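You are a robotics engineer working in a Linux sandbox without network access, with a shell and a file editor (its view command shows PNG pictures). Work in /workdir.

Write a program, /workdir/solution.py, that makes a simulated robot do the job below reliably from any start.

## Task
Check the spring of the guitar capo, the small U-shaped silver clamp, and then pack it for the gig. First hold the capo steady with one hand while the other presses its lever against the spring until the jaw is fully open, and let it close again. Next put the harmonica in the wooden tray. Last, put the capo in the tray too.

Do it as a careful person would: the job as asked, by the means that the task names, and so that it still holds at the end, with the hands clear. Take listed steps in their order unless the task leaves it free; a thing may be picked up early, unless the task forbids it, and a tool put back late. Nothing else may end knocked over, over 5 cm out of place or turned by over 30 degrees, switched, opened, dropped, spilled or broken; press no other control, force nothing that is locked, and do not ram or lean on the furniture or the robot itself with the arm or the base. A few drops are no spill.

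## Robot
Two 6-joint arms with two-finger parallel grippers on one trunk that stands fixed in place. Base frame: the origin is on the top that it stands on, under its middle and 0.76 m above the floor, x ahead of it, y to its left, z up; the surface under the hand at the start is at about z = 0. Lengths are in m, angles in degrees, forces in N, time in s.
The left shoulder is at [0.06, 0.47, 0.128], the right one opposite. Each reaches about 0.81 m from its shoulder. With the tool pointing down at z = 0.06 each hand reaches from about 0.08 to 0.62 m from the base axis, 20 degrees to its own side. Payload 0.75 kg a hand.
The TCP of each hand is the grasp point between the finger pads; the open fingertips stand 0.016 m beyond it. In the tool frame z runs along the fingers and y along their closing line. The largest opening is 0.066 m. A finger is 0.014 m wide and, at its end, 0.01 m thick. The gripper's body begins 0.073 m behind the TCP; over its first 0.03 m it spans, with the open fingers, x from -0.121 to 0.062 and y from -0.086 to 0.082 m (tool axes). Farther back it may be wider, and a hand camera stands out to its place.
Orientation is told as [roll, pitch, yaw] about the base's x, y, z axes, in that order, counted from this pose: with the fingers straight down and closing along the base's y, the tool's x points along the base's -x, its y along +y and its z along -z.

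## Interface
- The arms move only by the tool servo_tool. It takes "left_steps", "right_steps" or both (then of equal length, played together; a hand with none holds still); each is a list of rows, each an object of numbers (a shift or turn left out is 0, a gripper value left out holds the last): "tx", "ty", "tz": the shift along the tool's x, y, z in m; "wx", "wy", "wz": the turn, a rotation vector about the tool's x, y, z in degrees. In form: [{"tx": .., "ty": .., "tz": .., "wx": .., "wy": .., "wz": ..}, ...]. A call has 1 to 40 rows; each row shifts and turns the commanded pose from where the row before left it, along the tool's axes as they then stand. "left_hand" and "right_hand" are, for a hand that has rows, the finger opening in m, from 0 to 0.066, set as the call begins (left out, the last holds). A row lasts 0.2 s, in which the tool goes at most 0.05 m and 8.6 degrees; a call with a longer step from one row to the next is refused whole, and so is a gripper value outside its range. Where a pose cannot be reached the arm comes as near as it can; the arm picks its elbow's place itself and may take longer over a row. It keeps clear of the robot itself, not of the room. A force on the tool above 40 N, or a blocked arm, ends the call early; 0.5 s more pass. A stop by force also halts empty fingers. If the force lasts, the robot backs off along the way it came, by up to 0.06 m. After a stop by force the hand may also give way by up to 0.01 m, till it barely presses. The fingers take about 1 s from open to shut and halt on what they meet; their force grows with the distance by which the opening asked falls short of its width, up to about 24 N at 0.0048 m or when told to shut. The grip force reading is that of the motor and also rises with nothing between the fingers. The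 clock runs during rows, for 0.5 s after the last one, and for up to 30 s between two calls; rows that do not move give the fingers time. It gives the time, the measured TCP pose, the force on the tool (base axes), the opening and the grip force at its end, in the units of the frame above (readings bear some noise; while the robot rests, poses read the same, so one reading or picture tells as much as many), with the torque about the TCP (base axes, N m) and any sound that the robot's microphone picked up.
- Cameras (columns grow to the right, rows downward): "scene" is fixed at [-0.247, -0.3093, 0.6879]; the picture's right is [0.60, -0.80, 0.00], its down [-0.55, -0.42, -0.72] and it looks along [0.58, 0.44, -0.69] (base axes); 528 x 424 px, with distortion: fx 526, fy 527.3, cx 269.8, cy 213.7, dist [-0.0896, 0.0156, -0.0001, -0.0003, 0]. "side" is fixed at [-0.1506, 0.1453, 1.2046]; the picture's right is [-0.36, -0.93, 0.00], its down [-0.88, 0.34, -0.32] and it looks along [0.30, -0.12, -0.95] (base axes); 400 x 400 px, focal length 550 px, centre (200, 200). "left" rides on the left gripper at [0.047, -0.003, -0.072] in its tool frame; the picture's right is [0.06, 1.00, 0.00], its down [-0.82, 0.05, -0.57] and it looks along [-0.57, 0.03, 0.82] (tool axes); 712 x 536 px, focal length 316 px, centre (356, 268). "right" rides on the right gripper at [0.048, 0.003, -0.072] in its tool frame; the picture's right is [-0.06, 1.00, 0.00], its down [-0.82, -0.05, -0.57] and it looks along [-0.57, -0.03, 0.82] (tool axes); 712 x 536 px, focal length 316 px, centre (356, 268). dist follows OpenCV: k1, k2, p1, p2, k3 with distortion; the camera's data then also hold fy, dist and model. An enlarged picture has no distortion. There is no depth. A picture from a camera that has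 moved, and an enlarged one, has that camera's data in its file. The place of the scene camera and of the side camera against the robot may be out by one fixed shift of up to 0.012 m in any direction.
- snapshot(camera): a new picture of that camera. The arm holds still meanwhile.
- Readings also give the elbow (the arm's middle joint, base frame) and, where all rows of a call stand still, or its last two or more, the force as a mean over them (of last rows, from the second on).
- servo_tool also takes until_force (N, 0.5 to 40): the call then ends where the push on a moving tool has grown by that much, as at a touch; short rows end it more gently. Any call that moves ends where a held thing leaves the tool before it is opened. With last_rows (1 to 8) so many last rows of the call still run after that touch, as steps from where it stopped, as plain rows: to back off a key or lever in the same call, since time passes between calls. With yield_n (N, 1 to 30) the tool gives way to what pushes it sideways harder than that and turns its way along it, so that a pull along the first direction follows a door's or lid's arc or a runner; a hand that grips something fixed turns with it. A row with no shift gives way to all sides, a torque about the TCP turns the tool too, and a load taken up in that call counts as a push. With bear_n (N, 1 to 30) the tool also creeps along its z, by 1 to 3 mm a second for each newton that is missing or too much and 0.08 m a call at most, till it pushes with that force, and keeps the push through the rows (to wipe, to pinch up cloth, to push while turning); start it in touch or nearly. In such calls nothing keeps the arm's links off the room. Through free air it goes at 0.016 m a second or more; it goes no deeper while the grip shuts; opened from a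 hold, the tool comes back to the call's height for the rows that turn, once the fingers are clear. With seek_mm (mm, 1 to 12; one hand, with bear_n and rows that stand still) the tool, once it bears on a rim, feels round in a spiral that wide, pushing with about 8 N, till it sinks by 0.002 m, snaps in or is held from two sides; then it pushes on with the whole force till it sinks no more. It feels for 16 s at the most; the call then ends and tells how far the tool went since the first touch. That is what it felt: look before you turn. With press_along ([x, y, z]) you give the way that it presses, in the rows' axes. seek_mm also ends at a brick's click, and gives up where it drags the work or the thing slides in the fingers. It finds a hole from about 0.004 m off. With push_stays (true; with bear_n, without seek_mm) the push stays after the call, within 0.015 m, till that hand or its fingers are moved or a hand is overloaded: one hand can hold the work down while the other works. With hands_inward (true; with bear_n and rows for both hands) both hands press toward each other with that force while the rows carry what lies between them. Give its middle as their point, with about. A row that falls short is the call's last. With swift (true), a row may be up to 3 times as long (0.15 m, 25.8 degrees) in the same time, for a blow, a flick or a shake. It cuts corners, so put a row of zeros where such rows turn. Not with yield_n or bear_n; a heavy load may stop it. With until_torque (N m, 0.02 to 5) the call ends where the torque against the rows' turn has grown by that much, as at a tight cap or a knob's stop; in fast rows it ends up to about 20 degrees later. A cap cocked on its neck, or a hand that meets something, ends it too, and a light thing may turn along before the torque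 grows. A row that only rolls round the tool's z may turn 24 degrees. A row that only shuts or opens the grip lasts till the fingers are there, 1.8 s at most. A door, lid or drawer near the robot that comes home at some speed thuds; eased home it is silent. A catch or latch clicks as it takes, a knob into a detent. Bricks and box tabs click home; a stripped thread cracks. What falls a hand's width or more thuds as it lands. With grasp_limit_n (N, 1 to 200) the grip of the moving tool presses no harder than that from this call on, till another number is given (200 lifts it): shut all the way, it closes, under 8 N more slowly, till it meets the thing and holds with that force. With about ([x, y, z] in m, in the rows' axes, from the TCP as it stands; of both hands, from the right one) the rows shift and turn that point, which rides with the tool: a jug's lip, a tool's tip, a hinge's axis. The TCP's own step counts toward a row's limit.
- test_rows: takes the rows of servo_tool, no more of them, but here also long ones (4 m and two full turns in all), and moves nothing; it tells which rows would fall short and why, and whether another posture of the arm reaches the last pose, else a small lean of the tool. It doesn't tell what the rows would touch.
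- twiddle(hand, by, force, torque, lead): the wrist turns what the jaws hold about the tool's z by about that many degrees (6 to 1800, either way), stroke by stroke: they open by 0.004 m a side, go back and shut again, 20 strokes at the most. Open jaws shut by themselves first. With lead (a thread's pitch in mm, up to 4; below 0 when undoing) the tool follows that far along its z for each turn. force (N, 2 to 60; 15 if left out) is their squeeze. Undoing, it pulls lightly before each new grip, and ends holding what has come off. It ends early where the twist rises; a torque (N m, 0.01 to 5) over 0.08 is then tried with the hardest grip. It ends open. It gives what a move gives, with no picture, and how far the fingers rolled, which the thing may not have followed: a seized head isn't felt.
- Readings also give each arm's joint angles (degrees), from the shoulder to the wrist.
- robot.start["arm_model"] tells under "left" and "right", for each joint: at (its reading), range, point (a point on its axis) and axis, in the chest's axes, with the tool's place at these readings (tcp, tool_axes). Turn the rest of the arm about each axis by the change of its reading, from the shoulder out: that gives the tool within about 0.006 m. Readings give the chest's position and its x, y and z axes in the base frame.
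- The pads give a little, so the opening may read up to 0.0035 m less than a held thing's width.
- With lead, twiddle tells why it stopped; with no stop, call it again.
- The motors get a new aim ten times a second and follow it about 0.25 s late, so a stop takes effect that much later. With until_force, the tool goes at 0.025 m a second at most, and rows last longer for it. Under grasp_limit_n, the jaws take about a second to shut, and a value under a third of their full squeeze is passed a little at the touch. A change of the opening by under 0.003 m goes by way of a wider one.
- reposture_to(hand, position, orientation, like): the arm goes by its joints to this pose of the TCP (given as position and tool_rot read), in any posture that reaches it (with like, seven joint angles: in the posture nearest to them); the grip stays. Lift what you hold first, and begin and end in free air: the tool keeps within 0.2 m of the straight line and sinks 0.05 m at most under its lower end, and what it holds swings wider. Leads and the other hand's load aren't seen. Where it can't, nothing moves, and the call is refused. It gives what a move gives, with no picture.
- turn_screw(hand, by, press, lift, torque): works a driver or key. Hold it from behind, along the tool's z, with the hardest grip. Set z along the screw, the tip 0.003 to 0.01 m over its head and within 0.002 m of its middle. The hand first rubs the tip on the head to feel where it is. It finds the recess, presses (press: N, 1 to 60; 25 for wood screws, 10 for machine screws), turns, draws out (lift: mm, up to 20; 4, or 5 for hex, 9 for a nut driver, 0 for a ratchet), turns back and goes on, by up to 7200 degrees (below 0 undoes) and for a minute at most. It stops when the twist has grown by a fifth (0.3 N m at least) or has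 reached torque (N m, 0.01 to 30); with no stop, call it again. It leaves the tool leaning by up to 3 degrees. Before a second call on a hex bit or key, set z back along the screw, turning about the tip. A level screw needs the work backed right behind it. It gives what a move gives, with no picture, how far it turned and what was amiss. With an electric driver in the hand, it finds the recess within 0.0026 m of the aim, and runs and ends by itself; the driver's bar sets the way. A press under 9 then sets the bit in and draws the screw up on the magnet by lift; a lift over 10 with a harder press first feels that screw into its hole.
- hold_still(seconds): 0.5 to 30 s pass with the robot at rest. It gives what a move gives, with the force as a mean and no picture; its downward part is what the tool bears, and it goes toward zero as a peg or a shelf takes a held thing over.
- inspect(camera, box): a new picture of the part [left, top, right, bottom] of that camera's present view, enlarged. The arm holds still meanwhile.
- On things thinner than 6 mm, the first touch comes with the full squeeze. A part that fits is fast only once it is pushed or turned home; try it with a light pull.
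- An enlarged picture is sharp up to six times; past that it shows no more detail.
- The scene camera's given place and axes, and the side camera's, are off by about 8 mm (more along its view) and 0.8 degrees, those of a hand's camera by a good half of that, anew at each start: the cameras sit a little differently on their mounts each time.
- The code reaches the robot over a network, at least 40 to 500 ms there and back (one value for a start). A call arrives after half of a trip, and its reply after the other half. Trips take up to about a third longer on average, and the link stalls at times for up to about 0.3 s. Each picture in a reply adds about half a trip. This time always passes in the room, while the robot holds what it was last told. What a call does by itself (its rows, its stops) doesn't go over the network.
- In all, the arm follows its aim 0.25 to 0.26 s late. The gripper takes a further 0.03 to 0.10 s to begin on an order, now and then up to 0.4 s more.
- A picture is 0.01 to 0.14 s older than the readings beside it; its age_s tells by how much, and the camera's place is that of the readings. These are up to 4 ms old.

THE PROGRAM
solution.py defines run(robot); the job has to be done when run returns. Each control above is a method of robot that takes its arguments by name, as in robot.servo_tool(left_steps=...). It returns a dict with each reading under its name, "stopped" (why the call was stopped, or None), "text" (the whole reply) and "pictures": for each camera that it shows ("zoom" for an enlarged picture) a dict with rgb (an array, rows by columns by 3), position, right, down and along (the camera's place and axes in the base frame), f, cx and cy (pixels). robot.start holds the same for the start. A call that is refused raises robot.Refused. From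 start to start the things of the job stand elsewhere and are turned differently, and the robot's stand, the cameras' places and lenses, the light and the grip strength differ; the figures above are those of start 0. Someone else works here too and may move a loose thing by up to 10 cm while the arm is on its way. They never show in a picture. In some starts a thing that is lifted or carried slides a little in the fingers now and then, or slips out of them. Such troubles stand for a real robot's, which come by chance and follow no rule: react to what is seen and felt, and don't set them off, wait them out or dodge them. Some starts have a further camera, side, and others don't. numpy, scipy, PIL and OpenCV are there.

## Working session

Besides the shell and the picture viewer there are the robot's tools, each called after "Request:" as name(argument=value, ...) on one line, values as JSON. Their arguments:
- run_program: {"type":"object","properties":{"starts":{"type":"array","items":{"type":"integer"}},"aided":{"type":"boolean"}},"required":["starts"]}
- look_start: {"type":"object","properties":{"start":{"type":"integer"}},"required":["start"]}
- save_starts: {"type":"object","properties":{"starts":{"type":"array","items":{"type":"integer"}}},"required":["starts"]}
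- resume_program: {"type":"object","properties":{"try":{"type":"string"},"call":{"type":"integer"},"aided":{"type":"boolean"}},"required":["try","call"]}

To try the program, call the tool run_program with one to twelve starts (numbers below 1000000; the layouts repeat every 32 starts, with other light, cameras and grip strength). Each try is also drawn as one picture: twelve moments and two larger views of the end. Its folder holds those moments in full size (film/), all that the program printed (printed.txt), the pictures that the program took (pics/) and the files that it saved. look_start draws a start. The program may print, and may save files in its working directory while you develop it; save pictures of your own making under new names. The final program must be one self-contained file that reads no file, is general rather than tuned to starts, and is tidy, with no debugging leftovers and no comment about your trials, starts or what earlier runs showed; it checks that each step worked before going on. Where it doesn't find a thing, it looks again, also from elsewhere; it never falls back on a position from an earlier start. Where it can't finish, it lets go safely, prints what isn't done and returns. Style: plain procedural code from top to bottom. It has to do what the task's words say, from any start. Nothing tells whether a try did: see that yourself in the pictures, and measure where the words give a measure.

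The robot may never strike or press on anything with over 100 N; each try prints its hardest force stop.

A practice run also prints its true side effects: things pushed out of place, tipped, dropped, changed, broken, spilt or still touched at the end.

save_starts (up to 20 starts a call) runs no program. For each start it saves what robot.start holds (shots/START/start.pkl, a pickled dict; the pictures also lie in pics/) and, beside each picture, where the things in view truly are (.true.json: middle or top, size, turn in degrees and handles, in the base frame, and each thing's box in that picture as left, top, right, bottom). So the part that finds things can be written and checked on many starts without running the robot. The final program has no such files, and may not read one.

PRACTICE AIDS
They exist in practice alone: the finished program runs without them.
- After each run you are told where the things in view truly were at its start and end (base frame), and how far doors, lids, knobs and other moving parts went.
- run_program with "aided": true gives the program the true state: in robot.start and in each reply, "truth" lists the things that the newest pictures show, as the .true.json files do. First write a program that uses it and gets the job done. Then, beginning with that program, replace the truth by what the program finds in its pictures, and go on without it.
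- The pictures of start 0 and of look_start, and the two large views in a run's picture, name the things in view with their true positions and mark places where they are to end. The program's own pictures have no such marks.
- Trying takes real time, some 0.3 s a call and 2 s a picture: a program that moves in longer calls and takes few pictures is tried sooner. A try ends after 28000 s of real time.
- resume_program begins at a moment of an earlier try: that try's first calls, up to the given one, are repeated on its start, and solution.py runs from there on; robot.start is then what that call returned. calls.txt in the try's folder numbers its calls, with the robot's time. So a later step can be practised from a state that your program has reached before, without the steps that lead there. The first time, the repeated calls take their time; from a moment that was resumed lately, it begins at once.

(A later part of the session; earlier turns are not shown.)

Request:
run_program(starts=[12,22,25,26,27,28,29,30,31,6], aided=true)

```text
start 12: the program ran to its end; ended at 325 s after 106 calls; force stops 0; side effects: none; picture: runs/035_start12/film.png
truly, at the start (base frame, m): guitar capo middle [0.418, -0.18, 0.006], turned -119.0 degrees; capo jaw middle [0.405, -0.173, 0.006], turned to -0.0 degrees (shut 0.0, open 25.0); harmonica middle [0.096, 0.249, 0.011], turned -54.0 degrees; wooden tray top [0.17, 0.03, 0.006], turned 0.0 degrees; patch lead middle [0.258, -0.225, 0.011]; patch lead plug middle [0.199, -0.181, 0.018], turned -90.0 degrees; drive gain knob middle [0.166, -0.148, 0.043], turned to 135.0 degrees (shut 0.0, open 270.0); drive tone knob middle [0.166, -0.182, 0.043], turned to 135.0 degrees (shut 0.0, open 270.0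); aa battery middle [0.3, 0.0, 0.007], turned 0.0 degrees; patch lead plug middle [0.199, -0.269, 0.018], turned -90.0 degrees; echo time knob middle [0.166, -0.268, 0.043], turned to 135.0 degrees (shut 0.0, open 270.0); drive pedal middle [0.13, -0.165, 0.018], turned -90.0 degrees; echo mix knob middle [0.166, -0.302, 0.043], turned to 135.0 degrees (shut 0.0, open 270.0); power strip switch middle [0.502, 0.365, 0.04], turned to 12.0 degrees (shut -12.0, open 12.0); wooden tray middle [0.17, 0.03, 0.023], turned 0.0 degrees; echo pedal middle [0.13, -0.285, 0.018], turned -90.0 degrees
truly, at the end (base frame, m): guitar capo middle [0.217, 0.006, 0.012], turned 2.0 degrees; capo jaw middle [0.217, -0.008, 0.012], turned to -0.0 degrees (shut 0.0, open 25.0); harmonica middle [0.147, 0.029, 0.017], turned 33.0 degrees; wooden tray top [0.17, 0.03, 0.006], turned 0.0 degrees; patch lead middle [0.258, -0.225, 0.011]; patch lead plug middle [0.199, -0.269, 0.018], turned -90.0 degrees; power strip switch middle [0.502, 0.365, 0.04], turned to 12.0 degrees (shut -12.0, open 12.0); patch lead plug middle [0.199, -0.181, 0.018], turned -90.0 degrees; echo time knob middle [0.166, -0.268, 0.043], turned to 135.0 degrees (shut 0.0, open 270.0); drive tone knob middle [0.166, -0.182, 0.043], turned to 135.0 degrees (shut 0.0, open 270.0); echo mix knob middle [0.166, -0.302, 0.043], turned to 135.0 degrees (shut 0.0, open 270.0); drive gain knob middle [0.166, -0.148, 0.043], turned to 135.0 degrees (shut 0.0, open 270.0); pick tin middle [0.27, 0.52, 0.012], turned 0.0 degrees; guitar pick middle [0.285, 0.521, 0.005], turned -180.0 degrees; guitar pick middle [0.255, 0.519, 0.005], turned 0.0 degrees; echo pedal middle [0.13, -0.285, 0.018], turned -90.0 degrees
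truly, parts that move: capo jaw turns from 0 (shut) to 25 (open) degrees: -0 at the start, -0 to 25 on the way, -0 at the end; drive gain knob turns from 0 (shut) to 270 (open) degrees: 135 at the start, 135 to 135 on the way, 135 at the end; drive tone knob turns from 0 (shut) to 270 (open) degrees: 135 at the start, 135 to 135 on the way, 135 at the end; echo time knob turns from 0 (shut) to 270 (open) degrees: 135 at the start, 135 to 135 on the way, 135 at the end; echo mix knob turns from 0 (shut) to 270 (open) degrees: 135 at the start, 135 to 135 on the way, 135 at the end; power strip switch turns from -12 (shut) to 12 (open) degrees: 12 at the start, 12 to 12 on the way, 12 at the end; drive pedal footswitch slides from 0 (shut) to 2 (open) mm: -0 at the start, -0 to -0 on the way, -0 at the end; echo pedal footswitch slides from 0 (shut) to 2 (open) mm: -0 at the start, -0 to -0 on the way, -0 at the end
All done.

start 22: the program ran to its end; ended at 283 s after 95 calls; force stops 0; side effects: none; picture: runs/035_start22/film.png
truly, at the start (base frame, m): guitar capo middle [0.384, -0.153, 0.006], turned -1.0 degrees; capo jaw middle [0.383, -0.167, 0.006], turned to -0.0 degrees (shut 0.0, open 25.0); harmonica middle [0.228, 0.314, 0.011], turned -129.0 degrees; wooden tray top [0.17, 0.08, 0.006], turned 0.0 degrees; drive gain knob middle [0.166, -0.098, 0.043], turned to 135.0 degrees (shut 0.0, open 270.0); drive tone knob middle [0.166, -0.132, 0.043], turned to 135.0 degrees (shut 0.0, open 270.0); patch lead plug middle [0.199, -0.131, 0.018], turned -90.0 degrees; patch lead middle [0.258, -0.175, 0.011]; echo time knob middle [0.166, -0.218, 0.043], turned to 135.0 degrees (shut 0.0, open 270.0); patch lead plug middle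 [0.199, -0.219, 0.018], turned -90.0 degrees; drive pedal middle [0.13, -0.115, 0.018], turned -90.0 degrees; drive pedal footswitch middle [0.094, -0.115, 0.046], slid to -0.0 (shut 0.0, open 0.002); echo mix knob middle [0.166, -0.252, 0.043], turned to 135.0 degrees (shut 0.0, open 270.0); aa battery middle [0.3, 0.05, 0.007], turned 0.0 degrees; echo pedal middle [0.13, -0.235, 0.018], turned -90.0 degrees; wooden tray middle [0.17, 0.08, 0.023], turned 0.0 degrees
truly, at the end (base frame, m): guitar capo middle [0.222, 0.052, 0.012], turned -1.0 degrees; capo jaw middle [0.221, 0.038, 0.012], turned to -0.0 degrees (shut 0.0, open 25.0); harmonica middle [0.142, 0.084, 0.017], turned -147.0 degrees; wooden tray top [0.17, 0.08, 0.006], turned 0.0 degrees; patch lead middle [0.258, -0.175, 0.011]; patch lead plug middle [0.199, -0.219, 0.018], turned -90.0 degrees; echo mix knob middle [0.166, -0.252, 0.043], turned to 135.0 degrees (shut 0.0, open 270.0); echo time knob middle [0.166, -0.218, 0.043], turned to 135.0 degrees (shut 0.0, open 270.0); power strip switch middle [0.502, 0.415, 0.04], turned to 12.0 degrees (shut -12.0, open 12.0); patch lead plug middle [0.199, -0.131, 0.018], turned -90.0 degrees; drive tone knob middle [0.166, -0.132, 0.043], turned to 135.0 degrees (shut 0.0, open 270.0); drive gain knob middle [0.166, -0.098, 0.043], turned to 135.0 degrees (shut 0.0, open 270.0); echo pedal middle [0.13, -0.235, 0.018], turned -90.0 degrees; pick tin middle [0.27, 0.57, 0.012], turned 0.0 degrees; guitar pick middle [0.285, 0.571, 0.005], turned -180.0 degrees; guitar pick middle [0.255, 0.569, 0.005], turned 0.0 degrees
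truly, parts that move: capo jaw turns from 0 (shut) to 25 (open) degrees: -0 at the start, -0 to 25 on the way, -0 at the end; drive gain knob turns from 0 (shut) to 270 (open) degrees: 135 at the start, 135 to 135 on the way, 135 at the end; drive tone knob turns from 0 (shut) to 270 (open) degrees: 135 at the start, 135 to 135 on the way, 135 at the end; echo time knob turns from 0 (shut) to 270 (open) degrees: 135 at the start, 135 to 135 on the way, 135 at the end; drive pedal footswitch slides from 0 (shut) to 2 (open) mm: -0 at the start, -0 to -0 on the way, -0 at the end; echo mix knob turns from 0 (shut) to 270 (open) degrees: 135 at the start, 135 to 135 on the way, 135 at the end; power strip switch turns from -12 (shut) to 12 (open) degrees: 12 at the start, 12 to 12 on the way, 12 at the end
All done.

start 25: the program ran to its end; ended at 277 s after 103 calls; force stops 0; side effects: none; picture: runs/035_start25/film.png
truly, at the start (base frame, m): guitar capo middle [0.386, -0.172, 0.006], turned 108.0 degrees; capo jaw middle [0.399, -0.168, 0.006], turned to -0.0 degrees (shut 0.0, open 25.0); harmonica middle [0.345, 0.161, 0.011], turned -11.0 degrees; wooden tray top [0.22, 0.03, 0.006], turned 0.0 degrees; drive gain knob middle [0.216, -0.148, 0.043], turned to 135.0 degrees (shut 0.0, open 270.0); drive tone knob middle [0.216, -0.182, 0.043], turned to 135.0 degrees (shut 0.0, open 270.0); patch lead plug middle [0.249, -0.181, 0.018], turned -90.0 degrees; patch lead middle [0.308, -0.225, 0.011]; echo time knob middle [0.216, -0.268, 0.043], turned to 135.0 degrees (shut 0.0, open 270.0); patch lead plug middle [0.249, -0.269, 0.018], turned -90.0 degrees; aa battery middle [0.35, 0.0, 0.007], turned 0.0 degrees; drive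 pedal footswitch middle [0.144, -0.165, 0.046], slid to -0.0 (shut 0.0, open 0.002); echo mix knob middle [0.216, -0.302, 0.043], turned to 135.0 degrees (shut 0.0, open 270.0); wooden tray middle [0.22, 0.03, 0.023], turned 0.0 degrees; drive pedal middle [0.18, -0.165, 0.018], turned -90.0 degrees; echo pedal footswitch middle [0.144, -0.285, 0.046], slid to -0.0 (shut 0.0, open 0.002)
truly, at the end (base frame, m): guitar capo middle [0.267, 0.01, 0.012], turned 1.0 degrees; capo jaw middle [0.266, -0.004, 0.012], turned to -0.0 degrees (shut 0.0, open 25.0); harmonica middle [0.189, 0.033, 0.017], turned 33.0 degrees; wooden tray top [0.22, 0.03, 0.006], turned 0.0 degrees; patch lead middle [0.308, -0.225, 0.011]; patch lead plug middle [0.249, -0.269, 0.018], turned -90.0 degrees; echo time knob middle [0.216, -0.268, 0.043], turned to 135.0 degrees (shut 0.0, open 270.0); patch lead plug middle [0.249, -0.181, 0.018], turned -90.0 degrees; echo mix knob middle [0.216, -0.302, 0.043], turned to 135.0 degrees (shut 0.0, open 270.0); drive tone knob middle [0.216, -0.182, 0.043], turned to 135.0 degrees (shut 0.0, open 270.0); drive gain knob middle [0.216, -0.148, 0.043], turned to 135.0 degrees (shut 0.0, open 270.0); echo pedal middle [0.18, -0.285, 0.018], turned -90.0 degrees; pick tin middle [0.32, 0.52, 0.012], turned 0.0 degrees; guitar pick middle [0.305, 0.519, 0.005], turned 0.0 degrees; guitar pick middle [0.335, 0.521, 0.005], turned -180.0 degrees; drive pedal middle [0.18, -0.165, 0.018], turned -90.0 degrees
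truly, parts that move: capo jaw turns from 0 (shut) to 25 (open) degrees: -0 at the start, -0 to 25 on the way, -0 at the end; drive gain knob turns from 0 (shut) to 270 (open) degrees: 135 at the start, 135 to 135 on the way, 135 at the end; drive tone knob turns from 0 (shut) to 270 (open) degrees: 135 at the start, 135 to 135 on the way, 135 at the end; echo time knob turns from 0 (shut) to 270 (open) degrees: 135 at the start, 135 to 135 on the way, 135 at the end; drive pedal footswitch slides from 0 (shut) to 2 (open) mm: -0 at the start, -0 to -0 on the way, -0 at the end; echo mix knob turns from 0 (shut) to 270 (open) degrees: 135 at the start, 135 to 135 on the way, 135 at the end; echo pedal footswitch slides from 0 (shut) to 2 (open) mm: -0 at the start, -0 to -0 on the way, -0 at the end; power strip switch turns from -12 (shut) to 12 (open) degrees: 12 at the start, 12 to 12 on the way, 12 at the end
All done.

start 26: the program ran to its end; ended at 319 s after 107 calls; force stops 0; side effects: none; picture: runs/035_start26/film.png
truly, at the start (base frame, m): guitar capo middle [0.355, -0.1, 0.006], turned 169.0 degrees; capo jaw middle [0.359, -0.086, 0.006], turned to -0.0 degrees (shut 0.0, open 25.0); harmonica middle [0.299, 0.302, 0.011], turned 82.0 degrees; wooden tray top [0.17, 0.03, 0.006], turned 0.0 degrees; aa battery middle [0.3, 0.0, 0.007], turned 0.0 degrees; drive gain knob middle [0.166, -0.148, 0.043], turned to 135.0 degrees (shut 0.0, open 270.0); patch lead plug middle [0.199, -0.181, 0.018], turned -90.0 degrees; patch lead middle [0.258, -0.225, 0.011]; drive tone knob middle [0.166, -0.182, 0.043], turned to 135.0 degrees (shut 0.0, open 270.0); power strip switch middle [0.502, 0.365, 0.04], turned to 12.0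 degrees (shut -12.0, open 12.0); wooden tray middle [0.17, 0.03, 0.023], turned 0.0 degrees; patch lead plug middle [0.199, -0.269, 0.018], turned -90.0 degrees; drive pedal middle [0.13, -0.165, 0.018], turned -90.0 degrees; echo time knob middle [0.166, -0.268, 0.043], turned to 135.0 degrees (shut 0.0, open 270.0); drive pedal footswitch middle [0.094, -0.165, 0.046], slid to -0.0 (shut 0.0, open 0.002); echo mix knob middle [0.166, -0.302, 0.043], turned to 135.0 degrees (shut 0.0, open 270.0)
truly, at the end (base frame, m): guitar capo middle [0.209, 0.014, 0.012], turned 10.0 degrees; capo jaw middle [0.211, 0.0, 0.012], turned to -0.0 degrees (shut 0.0, open 25.0); harmonica middle [0.136, 0.023, 0.017], turned -147.0 degrees; wooden tray top [0.17, 0.03, 0.006], turned 0.0 degrees; patch lead middle [0.258, -0.225, 0.011]; power strip switch middle [0.502, 0.365, 0.04], turned to 12.0 degrees (shut -12.0, open 12.0); patch lead plug middle [0.199, -0.269, 0.018], turned -90.0 degrees; patch lead plug middle [0.199, -0.181, 0.018], turned -90.0 degrees; echo time knob middle [0.166, -0.268, 0.043], turned to 135.0 degrees (shut 0.0, open 270.0); echo mix knob middle [0.166, -0.302, 0.043], turned to 135.0 degrees (shut 0.0, open 270.0); drive tone knob middle [0.166, -0.182, 0.043], turned to 135.0 degrees (shut 0.0, open 270.0); pick tin middle [0.27, 0.52, 0.012], turned 0.0 degrees; guitar pick middle [0.285, 0.521, 0.005], turned -180.0 degrees; guitar pick middle [0.255, 0.519, 0.005], turned 0.0 degrees; drive gain knob middle [0.166, -0.148, 0.043], turned to 135.0 degrees (shut 0.0, open 270.0); echo pedal middle [0.13, -0.285, 0.018], turned -90.0 degrees
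truly, parts that move: capo jaw turns from 0 (shut) to 25 (open) degrees: -0 at the start, -0 to 25 on the way, -0 at the end; drive gain knob turns from 0 (shut) to 270 (open) degrees: 135 at the start, 135 to 135 on the way, 135 at the end; drive tone knob turns from 0 (shut) to 270 (open) degrees: 135 at the start, 135 to 135 on the way, 135 at the end; power strip switch turns from -12 (shut) to 12 (open) degrees: 12 at the start, 12 to 12 on the way, 12 at the end; echo time knob turns from 0 (shut) to 270 (open) degrees: 135 at the start, 135 to 135 on the way, 135 at the end; drive pedal footswitch slides from 0 (shut) to 2 (open) mm: -0 at the start, -0 to -0 on the way, -0 at the end; echo mix knob turns from 0 (shut) to 270 (open) degrees: 135 at the start, 135 to 135 on the way, 135 at the end; echo pedal footswitch slides from 0 (shut) to 2 (open) mm: -0 at the start, -0 to -0 on the way, -0 at the end
All done.

start 27: the program ran to its end; ended at 285 s after 99 calls; force stops 0; side effects: none; picture: runs/035_start27/film.png
truly, at the start (base frame, m): guitar capo middle [0.424, -0.167, 0.006], turned 146.0 degrees; capo jaw middle [0.432, -0.155, 0.006], turned to -0.0 degrees (shut 0.0, open 25.0); harmonica middle [0.259, 0.17, 0.011], turned 88.0 degrees; wooden tray top [0.22, -0.02, 0.006], turned 0.0 degrees; patch lead middle [0.308, -0.275, 0.011]; patch lead plug middle [0.249, -0.231, 0.018], turned -90.0 degrees; drive tone knob middle [0.216, -0.232, 0.043], turned to 135.0 degrees (shut 0.0, open 270.0); drive gain knob middle [0.216, -0.198, 0.043], turned to 135.0 degrees (shut 0.0, open 270.0); patch lead plug middle [0.249, -0.319, 0.018], turned -90.0 degrees; echo time knob middle [0.216, -0.318, 0.043],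 turned to 135.0 degrees (shut 0.0, open 270.0); aa battery middle [0.35, -0.05, 0.007], turned 0.0 degrees; wooden tray middle [0.22, -0.02, 0.023], turned 0.0 degrees; echo mix knob middle [0.216, -0.352, 0.043], turned to 135.0 degrees (shut 0.0, open 270.0); drive pedal middle [0.18, -0.215, 0.018], turned -90.0 degrees; echo pedal middle [0.18, -0.335, 0.018], turned -90.0 degrees; echo pedal footswitch middle [0.144, -0.335, 0.046], slid to -0.0 (shut 0.0, open 0.002)
truly, at the end (base frame, m): guitar capo middle [0.275, -0.033, 0.012], turned 1.0 degrees; capo jaw middle [0.275, -0.047, 0.012], turned to -0.0 degrees (shut 0.0, open 25.0); harmonica middle [0.195, -0.012, 0.017], turned -146.0 degrees; wooden tray top [0.22, -0.02, 0.006], turned 0.0 degrees; patch lead middle [0.308, -0.275, 0.011]; patch lead plug middle [0.249, -0.231, 0.018], turned -90.0 degrees; drive tone knob middle [0.216, -0.232, 0.043], turned to 135.0 degrees (shut 0.0, open 270.0); drive gain knob middle [0.216, -0.198, 0.043], turned to 135.0 degrees (shut 0.0, open 270.0); patch lead plug middle [0.249, -0.319, 0.018], turned -90.0 degrees; echo time knob middle [0.216, -0.318, 0.043], turned to 135.0 degrees (shut 0.0, open 270.0); pick tin middle [0.32, 0.47, 0.012], turned 0.0 degrees; guitar pick middle [0.305, 0.469, 0.005], turned 0.0 degrees; echo mix knob middle [0.216, -0.352, 0.043], turned to 135.0 degrees (shut 0.0, open 270.0); guitar pick middle [0.335, 0.471, 0.005], turned -180.0 degrees; drive pedal middle [0.18, -0.215, 0.018], turned -90.0 degrees; aa battery middle [0.35, -0.05, 0.007], turned 0.0 degrees
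truly, parts that move: capo jaw turns from 0 (shut) to 25 (open) degrees: -0 at the start, -0 to 25 on the way, -0 at the end; drive tone knob turns from 0 (shut) to 270 (open) degrees: 135 at the start, 135 to 135 on the way, 135 at the end; drive gain knob turns from 0 (shut) to 270 (open) degrees: 135 at the start, 135 to 135 on the way, 135 at the end; echo time knob turns from 0 (shut) to 270 (open) degrees: 135 at the start, 135 to 135 on the way, 135 at the end; echo mix knob turns from 0 (shut) to 270 (open) degrees: 135 at the start, 135 to 135 on the way, 135 at the end; echo pedal footswitch slides from 0 (shut) to 2 (open) mm: -0 at the start, -0 to -0 on the way, -0 at the end; drive pedal footswitch slides from 0 (shut) to 2 (open) mm: -0 at the start, -0 to -0 on the way, -0 at the end; power strip switch turns from -12 (shut) to 12 (open) degrees: 12 at the start, 12 to 12 on the way, 12 at the end
All done.

start 28: the program ran to its end; ended at 300 s after 108 calls; force stops 0; side effects: none; picture: runs/035_start28/film.png
truly, at the start (base frame, m): guitar capo middle [0.357, -0.061, 0.006], turned -59.0 degrees; capo jaw middle [0.344, -0.068, 0.006], turned to -0.0 degrees (shut 0.0, open 25.0); harmonica middle [0.194, 0.294, 0.011], turned -4.0 degrees; wooden tray top [0.17, 0.08, 0.006], turned 0.0 degrees; drive gain knob middle [0.166, -0.098, 0.043], turned to 135.0 degrees (shut 0.0, open 270.0); drive tone knob middle [0.166, -0.132, 0.043], turned to 135.0 degrees (shut 0.0, open 270.0); patch lead plug middle [0.199, -0.131, 0.018], turned -90.0 degrees; patch lead middle [0.258, -0.175, 0.011]; aa battery middle [0.3, 0.05, 0.007], turned 0.0 degrees; echo time knob middle [0.166, -0.218, 0.043], turned to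 135.0 degrees (shut 0.0, open 270.0); drive pedal middle [0.13, -0.115, 0.018], turned -90.0 degrees; patch lead plug middle [0.199, -0.219, 0.018], turned -90.0 degrees; echo mix knob middle [0.166, -0.252, 0.043], turned to 135.0 degrees (shut 0.0, open 270.0); wooden tray middle [0.17, 0.08, 0.023], turned 0.0 degrees; echo pedal middle [0.13, -0.235, 0.018], turned -90.0 degrees
truly, at the end (base frame, m): guitar capo middle [0.221, 0.058, 0.012], turned 1.0 degrees; capo jaw middle [0.22, 0.044, 0.012], turned to -0.0 degrees (shut 0.0, open 25.0); harmonica middle [0.145, 0.078, 0.017], turned 33.0 degrees; wooden tray top [0.17, 0.08, 0.006], turned 0.0 degrees; patch lead middle [0.258, -0.175, 0.011]; patch lead plug middle [0.199, -0.219, 0.018], turned -90.0 degrees; echo mix knob middle [0.166, -0.252, 0.043], turned to 135.0 degrees (shut 0.0, open 270.0); echo time knob middle [0.166, -0.218, 0.043], turned to 135.0 degrees (shut 0.0, open 270.0); patch lead plug middle [0.199, -0.131, 0.018], turned -90.0 degrees; drive tone knob middle [0.166, -0.132, 0.043], turned to 135.0 degrees (shut 0.0, open 270.0); drive gain knob middle [0.166, -0.098, 0.043], turned to 135.0 degrees (shut 0.0, open 270.0); echo pedal middle [0.13, -0.235, 0.018], turned -90.0 degrees; pick tin middle [0.27, 0.57, 0.012], turned 0.0 degrees; guitar pick middle [0.285, 0.571, 0.005], turned -180.0 degrees; guitar pick middle [0.255, 0.569, 0.005], turned 0.0 degrees; echo pedal footswitch middle [0.094, -0.235, 0.046], slid to -0.0 (shut 0.0, open 0.002)
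truly, parts that move: capo jaw turns from 0 (shut) to 25 (open) degrees: -0 at the start, -0 to 25 on the way, -0 at the end; drive gain knob turns from 0 (shut) to 270 (open) degrees: 135 at the start, 135 to 135 on the way, 135 at the end; drive tone knob turns from 0 (shut) to 270 (open) degrees: 135 at the start, 135 to 135 on the way, 135 at the end; echo time knob turns from 0 (shut) to 270 (open) degrees: 135 at the start, 135 to 135 on the way, 135 at the end; echo mix knob turns from 0 (shut) to 270 (open) degrees: 135 at the start, 135 to 135 on the way, 135 at the end; drive pedal footswitch slides from 0 (shut) to 2 (open) mm: -0 at the start, -0 to -0 on the way, -0 at the end; echo pedal footswitch slides from 0 (shut) to 2 (open) mm: -0 at the start, -0 to -0 on the way, -0 at the end; power strip switch turns from -12 (shut) to 12 (open) degrees: 12 at the start, 12 to 12 on the way, 12 at the end
All done.

start 29: the program ran to its end; ended at 340 s after 123 calls; force stops 0; side effects: none; picture: runs/035_start29/film.png
truly, at the start (base frame, m): guitar capo middle [0.3, -0.121, 0.006], turned 28.0 degrees; capo jaw middle [0.306, -0.133, 0.006], turned to -0.0 degrees (shut 0.0, open 25.0); harmonica middle [0.176, 0.252, 0.011], turned 0.0 degrees; wooden tray top [0.17, 0.03, 0.006], turned 0.0 degrees; patch lead middle [0.258, -0.225, 0.011]; patch lead plug middle [0.199, -0.181, 0.018], turned -90.0 degrees; drive gain knob middle [0.166, -0.148, 0.043], turned to 135.0 degrees (shut 0.0, open 270.0); drive tone knob middle [0.166, -0.182, 0.043], turned to 135.0 degrees (shut 0.0, open 270.0); aa battery middle [0.3, 0.0, 0.007], turned 0.0 degrees; patch lead plug middle [0.199, -0.269, 0.018], turned -90.0 degrees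; echo time knob middle [0.166, -0.268, 0.043], turned to 135.0 degrees (shut 0.0, open 270.0); drive pedal middle [0.13, -0.165, 0.018], turned -90.0 degrees; echo mix knob middle [0.166, -0.302, 0.043], turned to 135.0 degrees (shut 0.0, open 270.0); drive pedal footswitch middle [0.094, -0.165, 0.046], slid to -0.0 (shut 0.0, open 0.002); echo pedal middle [0.13, -0.285, 0.018], turned -90.0 degrees; wooden tray middle [0.17, 0.03, 0.023], turned 0.0 degrees
truly, at the end (base frame, m): guitar capo middle [0.222, 0.012, 0.012], turned 0.0 degrees; capo jaw middle [0.222, -0.003, 0.012], turned to -0.0 degrees (shut 0.0, open 25.0); harmonica middle [0.148, 0.029, 0.017], turned 33.0 degrees; wooden tray top [0.17, 0.03, 0.006], turned 0.0 degrees; patch lead middle [0.258, -0.225, 0.011]; patch lead plug middle [0.199, -0.269, 0.018], turned -90.0 degrees; power strip switch middle [0.502, 0.365, 0.04], turned to 12.0 degrees (shut -12.0, open 12.0); patch lead plug middle [0.199, -0.181, 0.018], turned -90.0 degrees; echo time knob middle [0.166, -0.268, 0.043], turned to 135.0 degrees (shut 0.0, open 270.0); drive tone knob middle [0.166, -0.182, 0.043], turned to 135.0 degrees (shut 0.0, open 270.0); echo mix knob middle [0.166, -0.302, 0.043], turned to 135.0 degrees (shut 0.0, open 270.0); pick tin middle [0.27, 0.52, 0.012], turned 0.0 degrees; guitar pick middle [0.285, 0.521, 0.005], turned -180.0 degrees; drive gain knob middle [0.166, -0.148, 0.043], turned to 135.0 degrees (shut 0.0, open 270.0); echo pedal middle [0.13, -0.285, 0.018], turned -90.0 degrees; aa battery middle [0.3, 0.0, 0.007], turned 0.0 degrees
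truly, parts that move: capo jaw turns from 0 (shut) to 25 (open) degrees: -0 at the start, -0 to 25 on the way, -0 at the end; drive gain knob turns from 0 (shut) to 270 (open) degrees: 135 at the start, 135 to 135 on the way, 135 at the end; drive tone knob turns from 0 (shut) to 270 (open) degrees: 135 at the start, 135 to 135 on the way, 135 at the end; echo time knob turns from 0 (shut) to 270 (open) degrees: 135 at the start, 135 to 135 on the way, 135 at the end; echo mix knob turns from 0 (shut) to 270 (open) degrees: 135 at the start, 135 to 135 on the way, 135 at the end; drive pedal footswitch slides from 0 (shut) to 2 (open) mm: -0 at the start, -0 to -0 on the way, -0 at the end; power strip switch turns from -12 (shut) to 12 (open) degrees: 12 at the start, 12 to 12 on the way, 12 at the end; echo pedal footswitch slides from 0 (shut) to 2 (open) mm: -0 at the start, -0 to -0 on the way, -0 at the end
All done.

start 30: the program ran to its end; ended at 262 s after 93 calls; force stops 0; side effects: none; picture: runs/035_start30/film.png
truly, at the start (base frame, m): guitar capo middle [0.327, -0.183, 0.006], turned -102.0 degrees; capo jaw middle [0.313, -0.18, 0.006], turned to -0.0 degrees (shut 0.0, open 25.0); harmonica middle [0.172, 0.276, 0.011], turned -17.0 degrees; wooden tray top [0.17, 0.03, 0.006], turned 0.0 degrees; patch lead middle [0.258, -0.225, 0.011]; aa battery middle [0.3, 0.0, 0.007], turned 0.0 degrees; patch lead plug middle [0.199, -0.269, 0.018], turned -90.0 degrees; patch lead plug middle [0.199, -0.181, 0.018], turned -90.0 degrees; wooden tray middle [0.17, 0.03, 0.023], turned 0.0 degrees; echo time knob middle [0.166, -0.268, 0.043], turned to 135.0 degrees (shut 0.0, open 270.0); echo mix knob middle [0.166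, -0.302, 0.043], turned to 135.0 degrees (shut 0.0, open 270.0); drive tone knob middle [0.166, -0.182, 0.043], turned to 135.0 degrees (shut 0.0, open 270.0); drive gain knob middle [0.166, -0.148, 0.043], turned to 135.0 degrees (shut 0.0, open 270.0); echo pedal middle [0.13, -0.285, 0.018], turned -90.0 degrees; drive pedal middle [0.13, -0.165, 0.018], turned -90.0 degrees; power strip switch middle [0.502, 0.365, 0.04], turned to 12.0 degrees (shut -12.0, open 12.0)
truly, at the end (base frame, m): guitar capo middle [0.214, 0.006, 0.012], turned 10.0 degrees; capo jaw middle [0.216, -0.008, 0.012], turned to -0.0 degrees (shut 0.0, open 25.0); harmonica middle [0.146, 0.03, 0.017], turned 34.0 degrees; wooden tray top [0.17, 0.03, 0.006], turned 0.0 degrees; patch lead middle [0.258, -0.225, 0.011]; patch lead plug middle [0.199, -0.269, 0.018], turned -90.0 degrees; power strip switch middle [0.502, 0.365, 0.04], turned to 12.0 degrees (shut -12.0, open 12.0); patch lead plug middle [0.199, -0.181, 0.018], turned -90.0 degrees; echo time knob middle [0.166, -0.268, 0.043], turned to 135.0 degrees (shut 0.0, open 270.0); drive tone knob middle [0.166, -0.182, 0.043], turned to 135.0 degrees (shut 0.0, open 270.0); echo mix knob middle [0.166, -0.302, 0.043], turned to 135.0 degrees (shut 0.0, open 270.0); drive gain knob middle [0.166, -0.148, 0.043], turned to 135.0 degrees (shut 0.0, open 270.0); pick tin middle [0.27, 0.52, 0.012], turned 0.0 degrees; guitar pick middle [0.285, 0.521, 0.005], turned -180.0 degrees; guitar pick middle [0.255, 0.519, 0.005], turned 0.0 degrees; echo pedal middle [0.13, -0.285, 0.018], turned -90.0 degrees
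truly, parts that move: capo jaw turns from 0 (shut) to 25 (open) degrees: -0 at the start, -0 to 25 on the way, -0 at the end; echo time knob turns from 0 (shut) to 270 (open) degrees: 135 at the start, 135 to 135 on the way, 135 at the end; echo mix knob turns from 0 (shut) to 270 (open) degrees: 135 at the start, 135 to 135 on the way, 135 at the end; drive tone knob turns from 0 (shut) to 270 (open) degrees: 135 at the start, 135 to 135 on the way, 135 at the end; drive gain knob turns from 0 (shut) to 270 (open) degrees: 135 at the start, 135 to 135 on the way, 135 at the end; power strip switch turns from -12 (shut) to 12 (open) degrees: 12 at the start, 12 to 12 on the way, 12 at the end; drive pedal footswitch slides from 0 (shut) to 2 (open) mm: -0 at the start, -0 to -0 on the way, -0 at the end; echo pedal footswitch slides from 0 (shut) to 2 (open) mm: -0 at the start, -0 to -0 on the way, -0 at the end
All done.

start 31: the program ran to its end; ended at 462 s after 175 calls; force stops 0; side effects: none; picture: runs/035_start31/film.png
truly, at the start (base frame, m): guitar capo middle [0.362, -0.129, 0.006], turned 92.0 degrees; capo jaw middle [0.377, -0.128, 0.006], turned to -0.0 degrees (shut 0.0, open 25.0); harmonica middle [0.238, 0.194, 0.011], turned 135.0 degrees; wooden tray top [0.17, 0.03, 0.006], turned 0.0 degrees; patch lead middle [0.258, -0.225, 0.011]; patch lead plug middle [0.199, -0.181, 0.018], turned -90.0 degrees; drive gain knob middle [0.166, -0.148, 0.043], turned to 135.0 degrees (shut 0.0, open 270.0); drive tone knob middle [0.166, -0.182, 0.043], turned to 135.0 degrees (shut 0.0, open 270.0); aa battery middle [0.3, 0.0, 0.007], turned 0.0 degrees; patch lead plug middle [0.199, -0.269, 0.018], turned -90.0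 degrees; echo time knob middle [0.166, -0.268, 0.043], turned to 135.0 degrees (shut 0.0, open 270.0); drive pedal middle [0.13, -0.165, 0.018], turned -90.0 degrees; echo mix knob middle [0.166, -0.302, 0.043], turned to 135.0 degrees (shut 0.0, open 270.0); drive pedal footswitch middle [0.094, -0.165, 0.046], slid to -0.0 (shut 0.0, open 0.002); wooden tray middle [0.17, 0.03, 0.023], turned 0.0 degrees; echo pedal middle [0.13, -0.285, 0.018], turned -90.0 degrees
truly, at the end (base frame, m): guitar capo middle [0.212, 0.008, 0.012], turned 0.0 degrees; capo jaw middle [0.212, -0.006, 0.012], turned to -0.0 degrees (shut 0.0, open 25.0); harmonica middle [0.14, 0.034, 0.017], turned -146.0 degrees; wooden tray top [0.17, 0.03, 0.006], turned 0.0 degrees; patch lead middle [0.258, -0.225, 0.011]; patch lead plug middle [0.199, -0.269, 0.018], turned -90.0 degrees; patch lead plug middle [0.199, -0.181, 0.018], turned -90.0 degrees; echo time knob middle [0.166, -0.268, 0.043], turned to 135.0 degrees (shut 0.0, open 270.0); echo mix knob middle [0.166, -0.302, 0.043], turned to 135.0 degrees (shut 0.0, open 270.0); drive tone knob middle [0.166, -0.182, 0.043], turned to 135.0 degrees (shut 0.0, open 270.0); pick tin middle [0.27, 0.52, 0.012], turned 0.0 degrees; guitar pick middle [0.285, 0.521, 0.005], turned -180.0 degrees; drive gain knob middle [0.166, -0.148, 0.043], turned to 135.0 degrees (shut 0.0, open 270.0); guitar pick middle [0.255, 0.519, 0.005], turned 0.0 degrees; echo pedal middle [0.13, -0.285, 0.018], turned -90.0 degrees; drive pedal middle [0.13, -0.165, 0.018], turned -90.0 degrees
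truly, parts that move: capo jaw turns from 0 (shut) to 25 (open) degrees: -0 at the start, -0 to 25 on the way, -0 at the end; drive gain knob turns from 0 (shut) to 270 (open) degrees: 135 at the start, 135 to 135 on the way, 135 at the end; drive tone knob turns from 0 (shut) to 270 (open) degrees: 135 at the start, 135 to 135 on the way, 135 at the end; echo time knob turns from 0 (shut) to 270 (open) degrees: 135 at the start, 135 to 135 on the way, 135 at the end; echo mix knob turns from 0 (shut) to 270 (open) degrees: 135 at the start, 135 to 135 on the way, 135 at the end; drive pedal footswitch slides from 0 (shut) to 2 (open) mm: -0 at the start, -0 to -0 on the way, -0 at the end; echo pedal footswitch slides from 0 (shut) to 2 (open) mm: -0 at the start, -0 to -0 on the way, -0 at the end; power strip switch turns from -12 (shut) to 12 (open) degrees: 12 at the start, 12 to 12 on the way, 12 at the end
All done.

start 6: the program ran to its end; ended at 390 s after 137 calls; force stops 0; side effects: none; picture: runs/035_start6/film.png
truly, at the start (base frame, m): guitar capo middle [0.384, -0.078, 0.006], turned -34.0 degrees; capo jaw middle [0.376, -0.089, 0.006], turned to -0.0 degrees (shut 0.0, open 25.0); harmonica middle [0.178, 0.319, 0.011], turned -17.0 degrees; wooden tray top [0.22, 0.03, 0.006], turned 0.0 degrees; drive gain knob middle [0.216, -0.148, 0.043], turned to 135.0 degrees (shut 0.0, open 270.0); drive tone knob middle [0.216, -0.182, 0.043], turned to 135.0 degrees (shut 0.0, open 270.0); wooden tray middle [0.22, 0.03, 0.023], turned 0.0 degrees; aa battery middle [0.35, 0.0, 0.007], turned 0.0 degrees; patch lead plug middle [0.249, -0.181, 0.018], turned -90.0 degrees; drive pedal footswitch middle [0.144, -0.165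, 0.046], slid to -0.0 (shut 0.0, open 0.002); drive pedal middle [0.18, -0.165, 0.018], turned -90.0 degrees; patch lead middle [0.308, -0.225, 0.011]; power strip switch middle [0.552, 0.365, 0.04], turned to 12.0 degrees (shut -12.0, open 12.0); echo time knob middle [0.216, -0.268, 0.043], turned to 135.0 degrees (shut 0.0, open 270.0); patch lead plug middle [0.249, -0.269, 0.018], turned -90.0 degrees; echo mix knob middle [0.216, -0.302, 0.043], turned to 135.0 degrees (shut 0.0, open 270.0)
truly, at the end (base frame, m): guitar capo middle [0.277, 0.003, 0.012], turned 8.0 degrees; capo jaw middle [0.279, -0.011, 0.012], turned to -0.0 degrees (shut 0.0, open 25.0); harmonica middle [0.199, 0.026, 0.017], turned 33.0 degrees; wooden tray top [0.221, 0.028, 0.006], turned -1.0 degrees; patch lead middle [0.308, -0.225, 0.011]; patch lead plug middle [0.249, -0.269, 0.018], turned -90.0 degrees; echo time knob middle [0.216, -0.268, 0.043], turned to 135.0 degrees (shut 0.0, open 270.0); patch lead plug middle [0.249, -0.181, 0.018], turned -90.0 degrees; drive tone knob middle [0.216, -0.182, 0.043], turned to 135.0 degrees (shut 0.0, open 270.0); echo mix knob middle [0.216, -0.302, 0.043], turned to 135.0 degrees (shut 0.0, open 270.0); drive gain knob middle [0.216, -0.148, 0.043], turned to 135.0 degrees (shut 0.0, open 270.0); echo pedal middle [0.18, -0.285, 0.018], turned -90.0 degrees; pick tin middle [0.32, 0.52, 0.012], turned 0.0 degrees; drive pedal middle [0.18, -0.165, 0.018], turned -90.0 degrees; guitar pick middle [0.305, 0.519, 0.005], turned 0.0 degrees; guitar pick middle [0.335, 0.521, 0.005], turned -180.0 degrees
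truly, parts that move: capo jaw turns from 0 (shut) to 25 (open) degrees: -0 at the start, -0 to 25 on the way, -0 at the end; drive gain knob turns from 0 (shut) to 270 (open) degrees: 135 at the start, 135 to 135 on the way, 135 at the end; drive tone knob turns from 0 (shut) to 270 (open) degrees: 135 at the start, 135 to 135 on the way, 135 at the end; drive pedal footswitch slides from 0 (shut) to 2 (open) mm: -0 at the start, -0 to -0 on the way, -0 at the end; power strip switch turns from -12 (shut) to 12 (open) degrees: 12 at the start, 12 to 12 on the way, 12 at the end; echo time knob turns from 0 (shut) to 270 (open) degrees: 135 at the start, 135 to 135 on the way, 135 at the end; echo mix knob turns from 0 (shut) to 270 (open) degrees: 135 at the start, 135 to 135 on the way, 135 at the end; echo pedal footswitch slides from 0 (shut) to 2 (open) mm: -0 at the start, -0 to -0 on the way, -0 at the end
All done.
```

```bash
cd /workdir; cp -r dev dev_035; python rep.py 035; python pr.py $(ls runs | grep ^035) | grep -v "leave\|8/[34] "; grep -c GAP runs/035*/log.txt | tr '\n' ' '
```

```text
runs/035_start6 | t 389.5 search 6 downF 0 enter 1 enterF 0 trayF 0 setdown 4 seenF 0 jaw ['24.4', '0.09']
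   m t:.01 .49 .62 c:.60 .65 .66 h:.73 .78 .83 | in tray (-16.5 0.1 31.8) (60.3 -28.1 9.8)
   press first 3.9 max 19.7/29.9 last 7.5/8.0  held x/z/tilt 15/20/-8 9/25/-14 12/19/-7 13/19/-8 14/19/-8 4/27/-2 3/28/-2 6/32/-4 14/20/-10 14/18/-10 17/21/-31 18/21/-33
runs/035_start12 | t 325.0 search 4 downF 0 enter 1 enterF 0 trayF 0 setdown 2 seenF 0 jaw ['28.6', '2.58']
   m t:.41 .76 .84 c:.52 .83 .84 h:.56 .66 .68 | in tray (-24.2 5.0 32.7) (40.1 -30.5 1.9)
   press first 4.0 max 20.0/29.9 last 3.8/8.0  held x/z/tilt 11/18/-1 9/21/-6 10/21/-8 -2/25/0 -3/25/1 -4/26/1 8/20/-6 8/21/-3
runs/035_start22 | t 282.9 search 4 downF 0 enter 1 enterF 0 trayF 0 setdown 2 seenF 0 jaw ['25.0', '-0.1']
   m t:.85 .85 .86 c:.81 .82 .83 h:.72 .73 .75 | in tray (-23.2 -4.3 32.6) (45.4 -27.2 -0.6)
   press first 2.6 max 18.7/29.9 last 2.4/8.0  held x/z/tilt 15/18/-8 14/19/-6 15/19/-5 4/25/-1 6/25/-1 5/26/-2 13/18/-6 14/18/-6
runs/035_start25 | t 277.3 search 4 downF 0 enter 1 enterF 0 trayF 0 setdown 2 seenF 0 jaw ['26.8', '1.43']
   m t:.81 .83 .87 c:.77 .83 .84 h:.73 .77 .77 | in tray (-29.3 7.4 32.5) (49.7 -25.5 0.8)
   press first 3.6 max 20.1/29.9 last 4.4/8.0  held x/z/tilt 11/20/-2 12/18/-2 12/19/-2 2/24/1 2/25/2 2/28/-0 10/18/1 12/19/-0
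runs/035_start26 | t 319.1 search 5 downF 1 enter 1 enterF 0 trayF 0 setdown 2 seenF 0 jaw ['24.5', '1.20']
   m t:.59 .82 .82 c:.81 .86 .86 h:.19 .23 .43 | in tray (-44.2 -1.2 32.9) (47.6 -27.3 11.5)
   press first 4.4 max 21.1/29.9 last 4.1/8.0  held x/z/tilt 11/19/-2 11/20/-0 11/19/-0 -2/27/-0 -3/26/-0 -3/27/0 11/19/-6 12/20/-6
runs/035_start27 | t 285.2 search 4 downF 0 enter 1 enterF 0 trayF 0 setdown 2 seenF 0 jaw ['25.1', '0.87']
   m t:.62 .78 .87 c:.79 .80 .81 h:.81 .82 .84 | in tray (-22.4 11.4 33.2) (56.8 -19.1 1.4)
   press first 4.3 max 19.2/26.6 last 4.5/8.0  held x/z/tilt 11/19/-2 13/20/4 8/22/7 -3/26/2 -2/25/2 -2/26/1 10/19/1 11/19/-1
runs/035_start28 | t 300.2 search 4 downF 0 enter 1 enterF 0 trayF 0 setdown 2 seenF 0 jaw ['27.9', '2.36']
   m t:.00 .48 .84 c:.80 .87 .89 h:.70 .79 .87 | in tray (-22.3 -2.3 32.7) (45.4 -21.1 0.9)
   press first 3.8 max 19.2/26.6 last 7.6/8.0  held x/z/tilt 12/18/-1 12/19/-3 12/19/-4 4/24/-2 4/23/-2 4/23/-2 12/21/-4 10/24/-2
runs/035_start29 | t 339.4 search 5 downF 1 enter 1 enterF 0 trayF 0 setdown 2 seenF 0 jaw ['24.5', '0.65']
   m t:.33 .66 .67 c:.11 .69 .80 h:.66 .71 .80 | in tray (-16.2 -1.7 32.1) (55.2 -37.6 1.4)
   press first 4.3 max 19.0/26.6 last 4.2/8.2  held x/z/tilt 12/17/-2 12/18/-2 12/18/-2 4/25/-3 5/25/-3 4/25/-3 11/20/-2 13/20/-7
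runs/035_start30 | t 262.2 search 4 downF 0 enter 1 enterF 0 trayF 0 setdown 2 seenF 0 jaw ['24.8', '1.23']
   m t:.87 .87 .88 c:.85 .86 .87 h:.61 .66 .76 | in tray (-27.6 -4.3 33.2) (46.8 -37.1 10.8)
   press first 4.4 max 20.6/29.9 last 4.5/8.0  held x/z/tilt 12/17/-1 13/17/-2 13/17/-2 -4/24/-0 -4/24/0 -4/24/0 13/17/-3 14/17/-4
runs/035_start31 | t 461.9 search 6 downF 2 enter 2 enterF 0 trayF 0 setdown 2 seenF 0 jaw ['6.89', '24.9', '3.19']
   m t:.27 .48 .74 c:.77 .78 .79 h:.23 .63 .68 | in tray (-25.7 13.3 32.6) (37.0 -35.9 1.0)
   press first 4.0 max 23.1/23.3 last 15.7/20.0   press first 3.2 max 19.9/29.9 last 3.8/8.0  held x/z/tilt 13/18/-4 12/20/-6 12/22/-9 7/19/8 7/19/9 -4/26/2 -2/26/2 -3/30/-0 4/23/16 5/29/13
== 035_start12
105.3 -12(-2 -1 -0) . . . . -30(8 5 4) . . . . -31(-1 1 -1) . True
== 035_start22
95.5 -16(0 0 -0) -34(2 2 2) . True
== 035_start25
91.4 -19(0 -1 -0) -36(4 4 0) . . . -37(3 4 2) . . -37(3 5 2) . . -37(1 3 -0) . True
== 035_start26
107.0 -12(0 1 -2) . -30(1 -1 2) . True
== 035_start27
97.2 -29(-2 -0 -0) . -46(2 1 1) . True
== 035_start28
94.7 -15(1 0 0) -33(5 6 5) . . . . -34(5 6 3) . . . -34(0 0 -0) . True
== 035_start29
124.7 -19(1 -1 0) . . -37(3 5 0) . . . . . -38(4 4 2) . . . -38(1 1 -1) . True
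== 035_start30
95.9 -21(0 -1 -1) -39(1 1 1) . True
== 035_start31
98.3 -6(1 0 -0) . -24(4 4 0) . . -25(2 4 1) . . . . . -25(5 3 1) . . . -25(2 3 1) . . . . . -25(1 3 1) . True
187.1 -20(1 -1 -1) . . . -37(3 3 5) . . -38(1 2 3) . . -38(2 3 4) . . -38(0 4 2) . . . -38(0 1 -0) . True
== 035_start6
160.2 -41(0 -0 -1) -58(1 1 0) . True
runs/035_start12/log.txt:0 runs/035_start22/log.txt:0 runs/035_start25/log.txt:1 runs/035_start26/log.txt:0 runs/035_start27/log.txt:3 runs/035_start28/log.txt:0 runs/035_start29/log.txt:0 runs/035_start30/log.txt:0 runs/035_start31/log.txt:0 runs/035_start6/log.txt:0 
```

```bash
cd /workdir; python pr.py 035_start31; grep -B2 -A1 GAP runs/035_start2[57]/log.txt | sed 's/  */ /g' | cut -c1-150; awk '/> enter_capo/{n++} n==1 && /left \[.* -2[3-7] /' runs/035_start31/log.txt | sed 's/  */ /g' | head -12; grep -n "FIT" runs/035_start31/log.txt | sed 's/  */ /g' | sed -n 14,40p | cut -c1-140
```

```text
== 035_start31
98.3 -6(1 0 -0) . -24(4 4 0) . . -25(2 4 1) . . . . . -25(5 3 1) . . . -25(2 3 1) . . . . . -25(1 3 1) . True
    8/4 14/10 20/16 23/23 
187.1 -20(1 -1 -1) . . . -37(3 3 5) . . -38(1 2 3) . . -38(2 3 4) . . -38(0 4 2) . . . -38(0 1 -0) . True
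    8/3 14/9 20/14 23/16 27/19 THUD 30/20 A=24.9 20/14 16/10 12/7 8/4 0/0 
    leave -32(1 0 -1) 
runs/035_start25/log.txt- 187.1 move left [349 170 95] err [-0.5 -0.2 -0.1] 0.1 F [ -1 1 -10] open 0.027 R 
runs/035_start25/log.txt- 187.1 > tray_is_there left
runs/035_start25/log.txt: 187.1 GAP left 46 low 88
runs/035_start25/log.txt- 192.0 move left [233 66 90] err [1.1 2.3 0.1] 0.8 F [-6 15 -2] open 0.0269 R 
--
runs/035_start27/log.txt- 187.7 move left [260 167 95] err [-0.7 0.4 1.6] 0.2 F [-1 0 -8] open 0.0269 R 
runs/035_start27/log.txt- 187.7 > tray_is_there left
runs/035_start27/log.txt: 187.7 GAP left 47 low 88
runs/035_start27/log.txt- 191.6 move left [235 9 91] err [ 0.2 0.8 -3.5] 0.3 F [-5 16 -2] open 0.0269 R 
--
runs/035_start27/log.txt- 191.6 FIT 21 harmonica (236.3 8.7 57.5 | 0.1 -15.0 87.8) jaw -0.0 m 0.84 s 0.83 TRUE [0.232, 0.011, 0.075] 91.0 -0.0
runs/035_start27/log.txt- 191.6 < measure_held True held (-2.2 0.0 25.4 | -180.0 1.9 0.6)
runs/035_start27/log.txt: 191.6 GAP left 28 low 88
runs/035_start27/log.txt- 200.7 move left [201 -10 90] err [ 0.7 -1.4 -0.8] 0.3 F [-4 17 -2] open 0.0269 R 
--
runs/035_start27/log.txt- 212.9 < put_in_tray True
runs/035_start27/log.txt- 212.9 > seen_in_tray left harmonica
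runs/035_start27/log.txt: 212.9 GAP left 30 low 88
runs/035_start27/log.txt- 219.8 fingers left 0.0660 0.0658 0.1
 105.5 move left [380 -24 156] err [4.4 3.5 0.5] 0.1 F [-9 17 3] open 0.0002 R [ 5.7 -3.5 2.5]
 110.8 move left [382 -25 156] err [1.7 3.7 0.8] 0.4 F [-9 16 3] open 0.0002 R [ 5.2 -3.2 2.4]
 121.2 move left [380 -25 155] err [4.6 3.4 1.3] 0.8 F [-10 16 2] open 0.0002 R [ 4.9 -3.1 2.5]
 128.1 move left [380 -25 156] err [2.1 3.3 1. ] 0.3 F [-9 15 3] open 0.0002 R [ 5.2 -3.6 2.2]
 138.4 move left [382 -25 156] err [1.1 2.9 0.8] 0.4 F [-10 16 3] open 0.0002 R [ 4.1 -2.5 2.8]
40: 54.0 FIT 6 capo (358.0 -122.6 25.2 | -2.9 -16.7 91.0) jaw -0.0 m 0.93 s 0.52 TRUE [0.362, -0.13, 0.032] 92.0 -0.0
41: 54.0 FIT 6 capo (357.4 -115.5 23.5 | 0.9 16.1 88.7) jaw 0.0 m 0.79 s 0.38 TRUE [0.362, -0.13, 0.032] 92.0 -0.0
47: 68.7 FIT 7 capo (396.6 -35.9 132.8 | -1.2 66.1 -92.8) jaw -0.0 m 0.95 s 0.50 TRUE [0.388, -0.038, 0.133] -85.0 -0.0
48: 68.7 FIT 7 capo (395.9 -35.0 132.3 | -2.2 60.0 -91.7) jaw -0.0 m 0.95 s 0.55 TRUE [0.388, -0.038, 0.133] -85.0 -0.0
49: 68.7 FIT 7 capo (396.4 -33.3 133.3 | -5.0 74.9 -94.7) jaw -0.0 m 0.94 s 0.52 TRUE [0.388, -0.038, 0.133] -85.0 -0.0
50: 68.7 FIT 7 capo (396.4 -39.3 132.9 | -0.7 44.9 -89.0) jaw 0.0 m 0.90 s 0.50 TRUE [0.388, -0.038, 0.133] -85.0 -0.0
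51: 68.7 FIT 7 capo (396.2 -36.2 129.3 | -87.3 87.7 -176.4) jaw 0.0 m 0.86 s 0.44 TRUE [0.388, -0.038, 0.133] -85.0 -0.0
57: 82.0 FIT 8 capo (381.3 -35.8 132.0 | 6.2 65.3 -84.0) jaw -0.0 m 0.98 s 1.00 TRUE [0.388, -0.037, 0.134] -85.0 -0.0
58: 82.0 FIT 8 capo (381.1 -35.0 132.0 | 8.2 64.6 -81.5) jaw 0.0 m 0.98 s 1.00 TRUE [0.388, -0.037, 0.134] -85.0 -0.0
61: 95.2 FIT 9 capo (381.4 -36.6 134.3 | 8.9 64.3 -80.7) jaw 0.0 m 0.99 s 0.84 TRUE [0.388, -0.037, 0.135] -85.0 -0.0
62: 95.2 FIT 9 capo (381.4 -37.1 134.2 | 8.8 63.8 -80.9) jaw 0.0 m 0.99 s 0.85 TRUE [0.388, -0.037, 0.135] -85.0 -0.0
64: 98.3 FIT 10 capo (382.2 -37.2 134.5 | 9.2 63.6 -80.4) jaw -0.0 m 0.99 s 0.75 TRUE [0.388, -0.037, 0.135] -84.0 -0.0
65: 98.3 FIT 10 capo (382.4 -37.5 134.6 | 9.0 63.7 -81.1) jaw -0.0 m 0.98 s 0.75 TRUE [0.388, -0.037, 0.135] -84.0 -0.0
67: 98.3 FIT 11 capo (396.0 -34.0 134.0 | -1.2 63.3 -91.8) jaw -0.0 m 0.97 s 0.52 TRUE [0.388, -0.037, 0.135] -84.0 -0.0
68: 98.3 FIT 11 capo (395.9 -33.9 134.1 | -1.5 60.2 -91.0) jaw 0.0 m 0.96 s 0.56 TRUE [0.388, -0.037, 0.135] -84.0 -0.0
69: 98.3 FIT 11 capo (396.3 -32.4 136.0 | -4.9 75.4 -95.4) jaw -0.0 m 0.95 s 0.52 TRUE [0.388, -0.037, 0.135] -84.0 -0.0
70: 98.3 FIT 11 capo (396.5 -38.7 135.2 | 1.3 45.8 -88.7) jaw -0.0 m 0.90 s 0.51 TRUE [0.388, -0.037, 0.135] -84.0 -0.0
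71: 98.3 FIT 11 capo (396.5 -33.3 136.7 | -9.4 82.6 -100.5) jaw -0.0 m 0.92 s 0.51 TRUE [0.388, -0.037, 0.135] -84.0 -0.0
107: 150.1 FIT 12 capo (397.9 -35.3 133.0 | 4.2 65.0 -89.3) jaw 6.9 m 0.89 s 0.50 TRUE [0.389, -0.044, 0.136] -84.0 -0.0
115: 161.1 FIT 13 capo (393.9 -40.2 135.1 | -1.9 72.5 -91.4) jaw -0.0 m 0.79 s 0.47 TRUE [0.386, -0.043, 0.135] -85.0 -0.0
116: 161.1 FIT 13 capo (394.6 -32.5 129.4 | 0.5 53.4 -89.0) jaw -0.0 m 0.77 s 0.54 TRUE [0.386, -0.043, 0.135] -85.0 -0.0
117: 161.1 FIT 13 capo (393.8 -39.0 135.0 | -7.5 80.3 -97.7) jaw 0.0 m 0.90 s 0.47 TRUE [0.386, -0.043, 0.135] -85.0 -0.0
118: 161.1 FIT 13 capo (394.7 -37.5 126.6 | 0.8 38.5 -87.7) jaw -0.0 m 0.78 s 0.49 TRUE [0.386, -0.043, 0.135] -85.0 -0.0
119: 161.1 FIT 13 capo (393.9 -37.7 136.0 | -31.6 87.1 -121.9) jaw 0.0 m 0.93 s 0.49 TRUE [0.386, -0.043, 0.135] -85.0 -0.0
126: 169.6 FIT 14 capo (377.9 -48.6 132.6 | 1.4 80.0 -89.5) jaw -0.0 m 0.95 s 1.00 TRUE [0.385, -0.043, 0.135] -84.0 -0.0
127: 169.6 FIT 14 capo (378.1 -40.6 130.6 | 18.4 80.1 -71.6) jaw 0.0 m 0.96 s 1.00 TRUE [0.385, -0.043, 0.135] -84.0 -0.0
130: 183.9 FIT 15 capo (378.7 -42.4 133.4 | 19.6 80.1 -70.2) jaw -0.0 m 0.95 s 0.77 TRUE [0.385, -0.042, 0.136] -84.0 -0.0
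```

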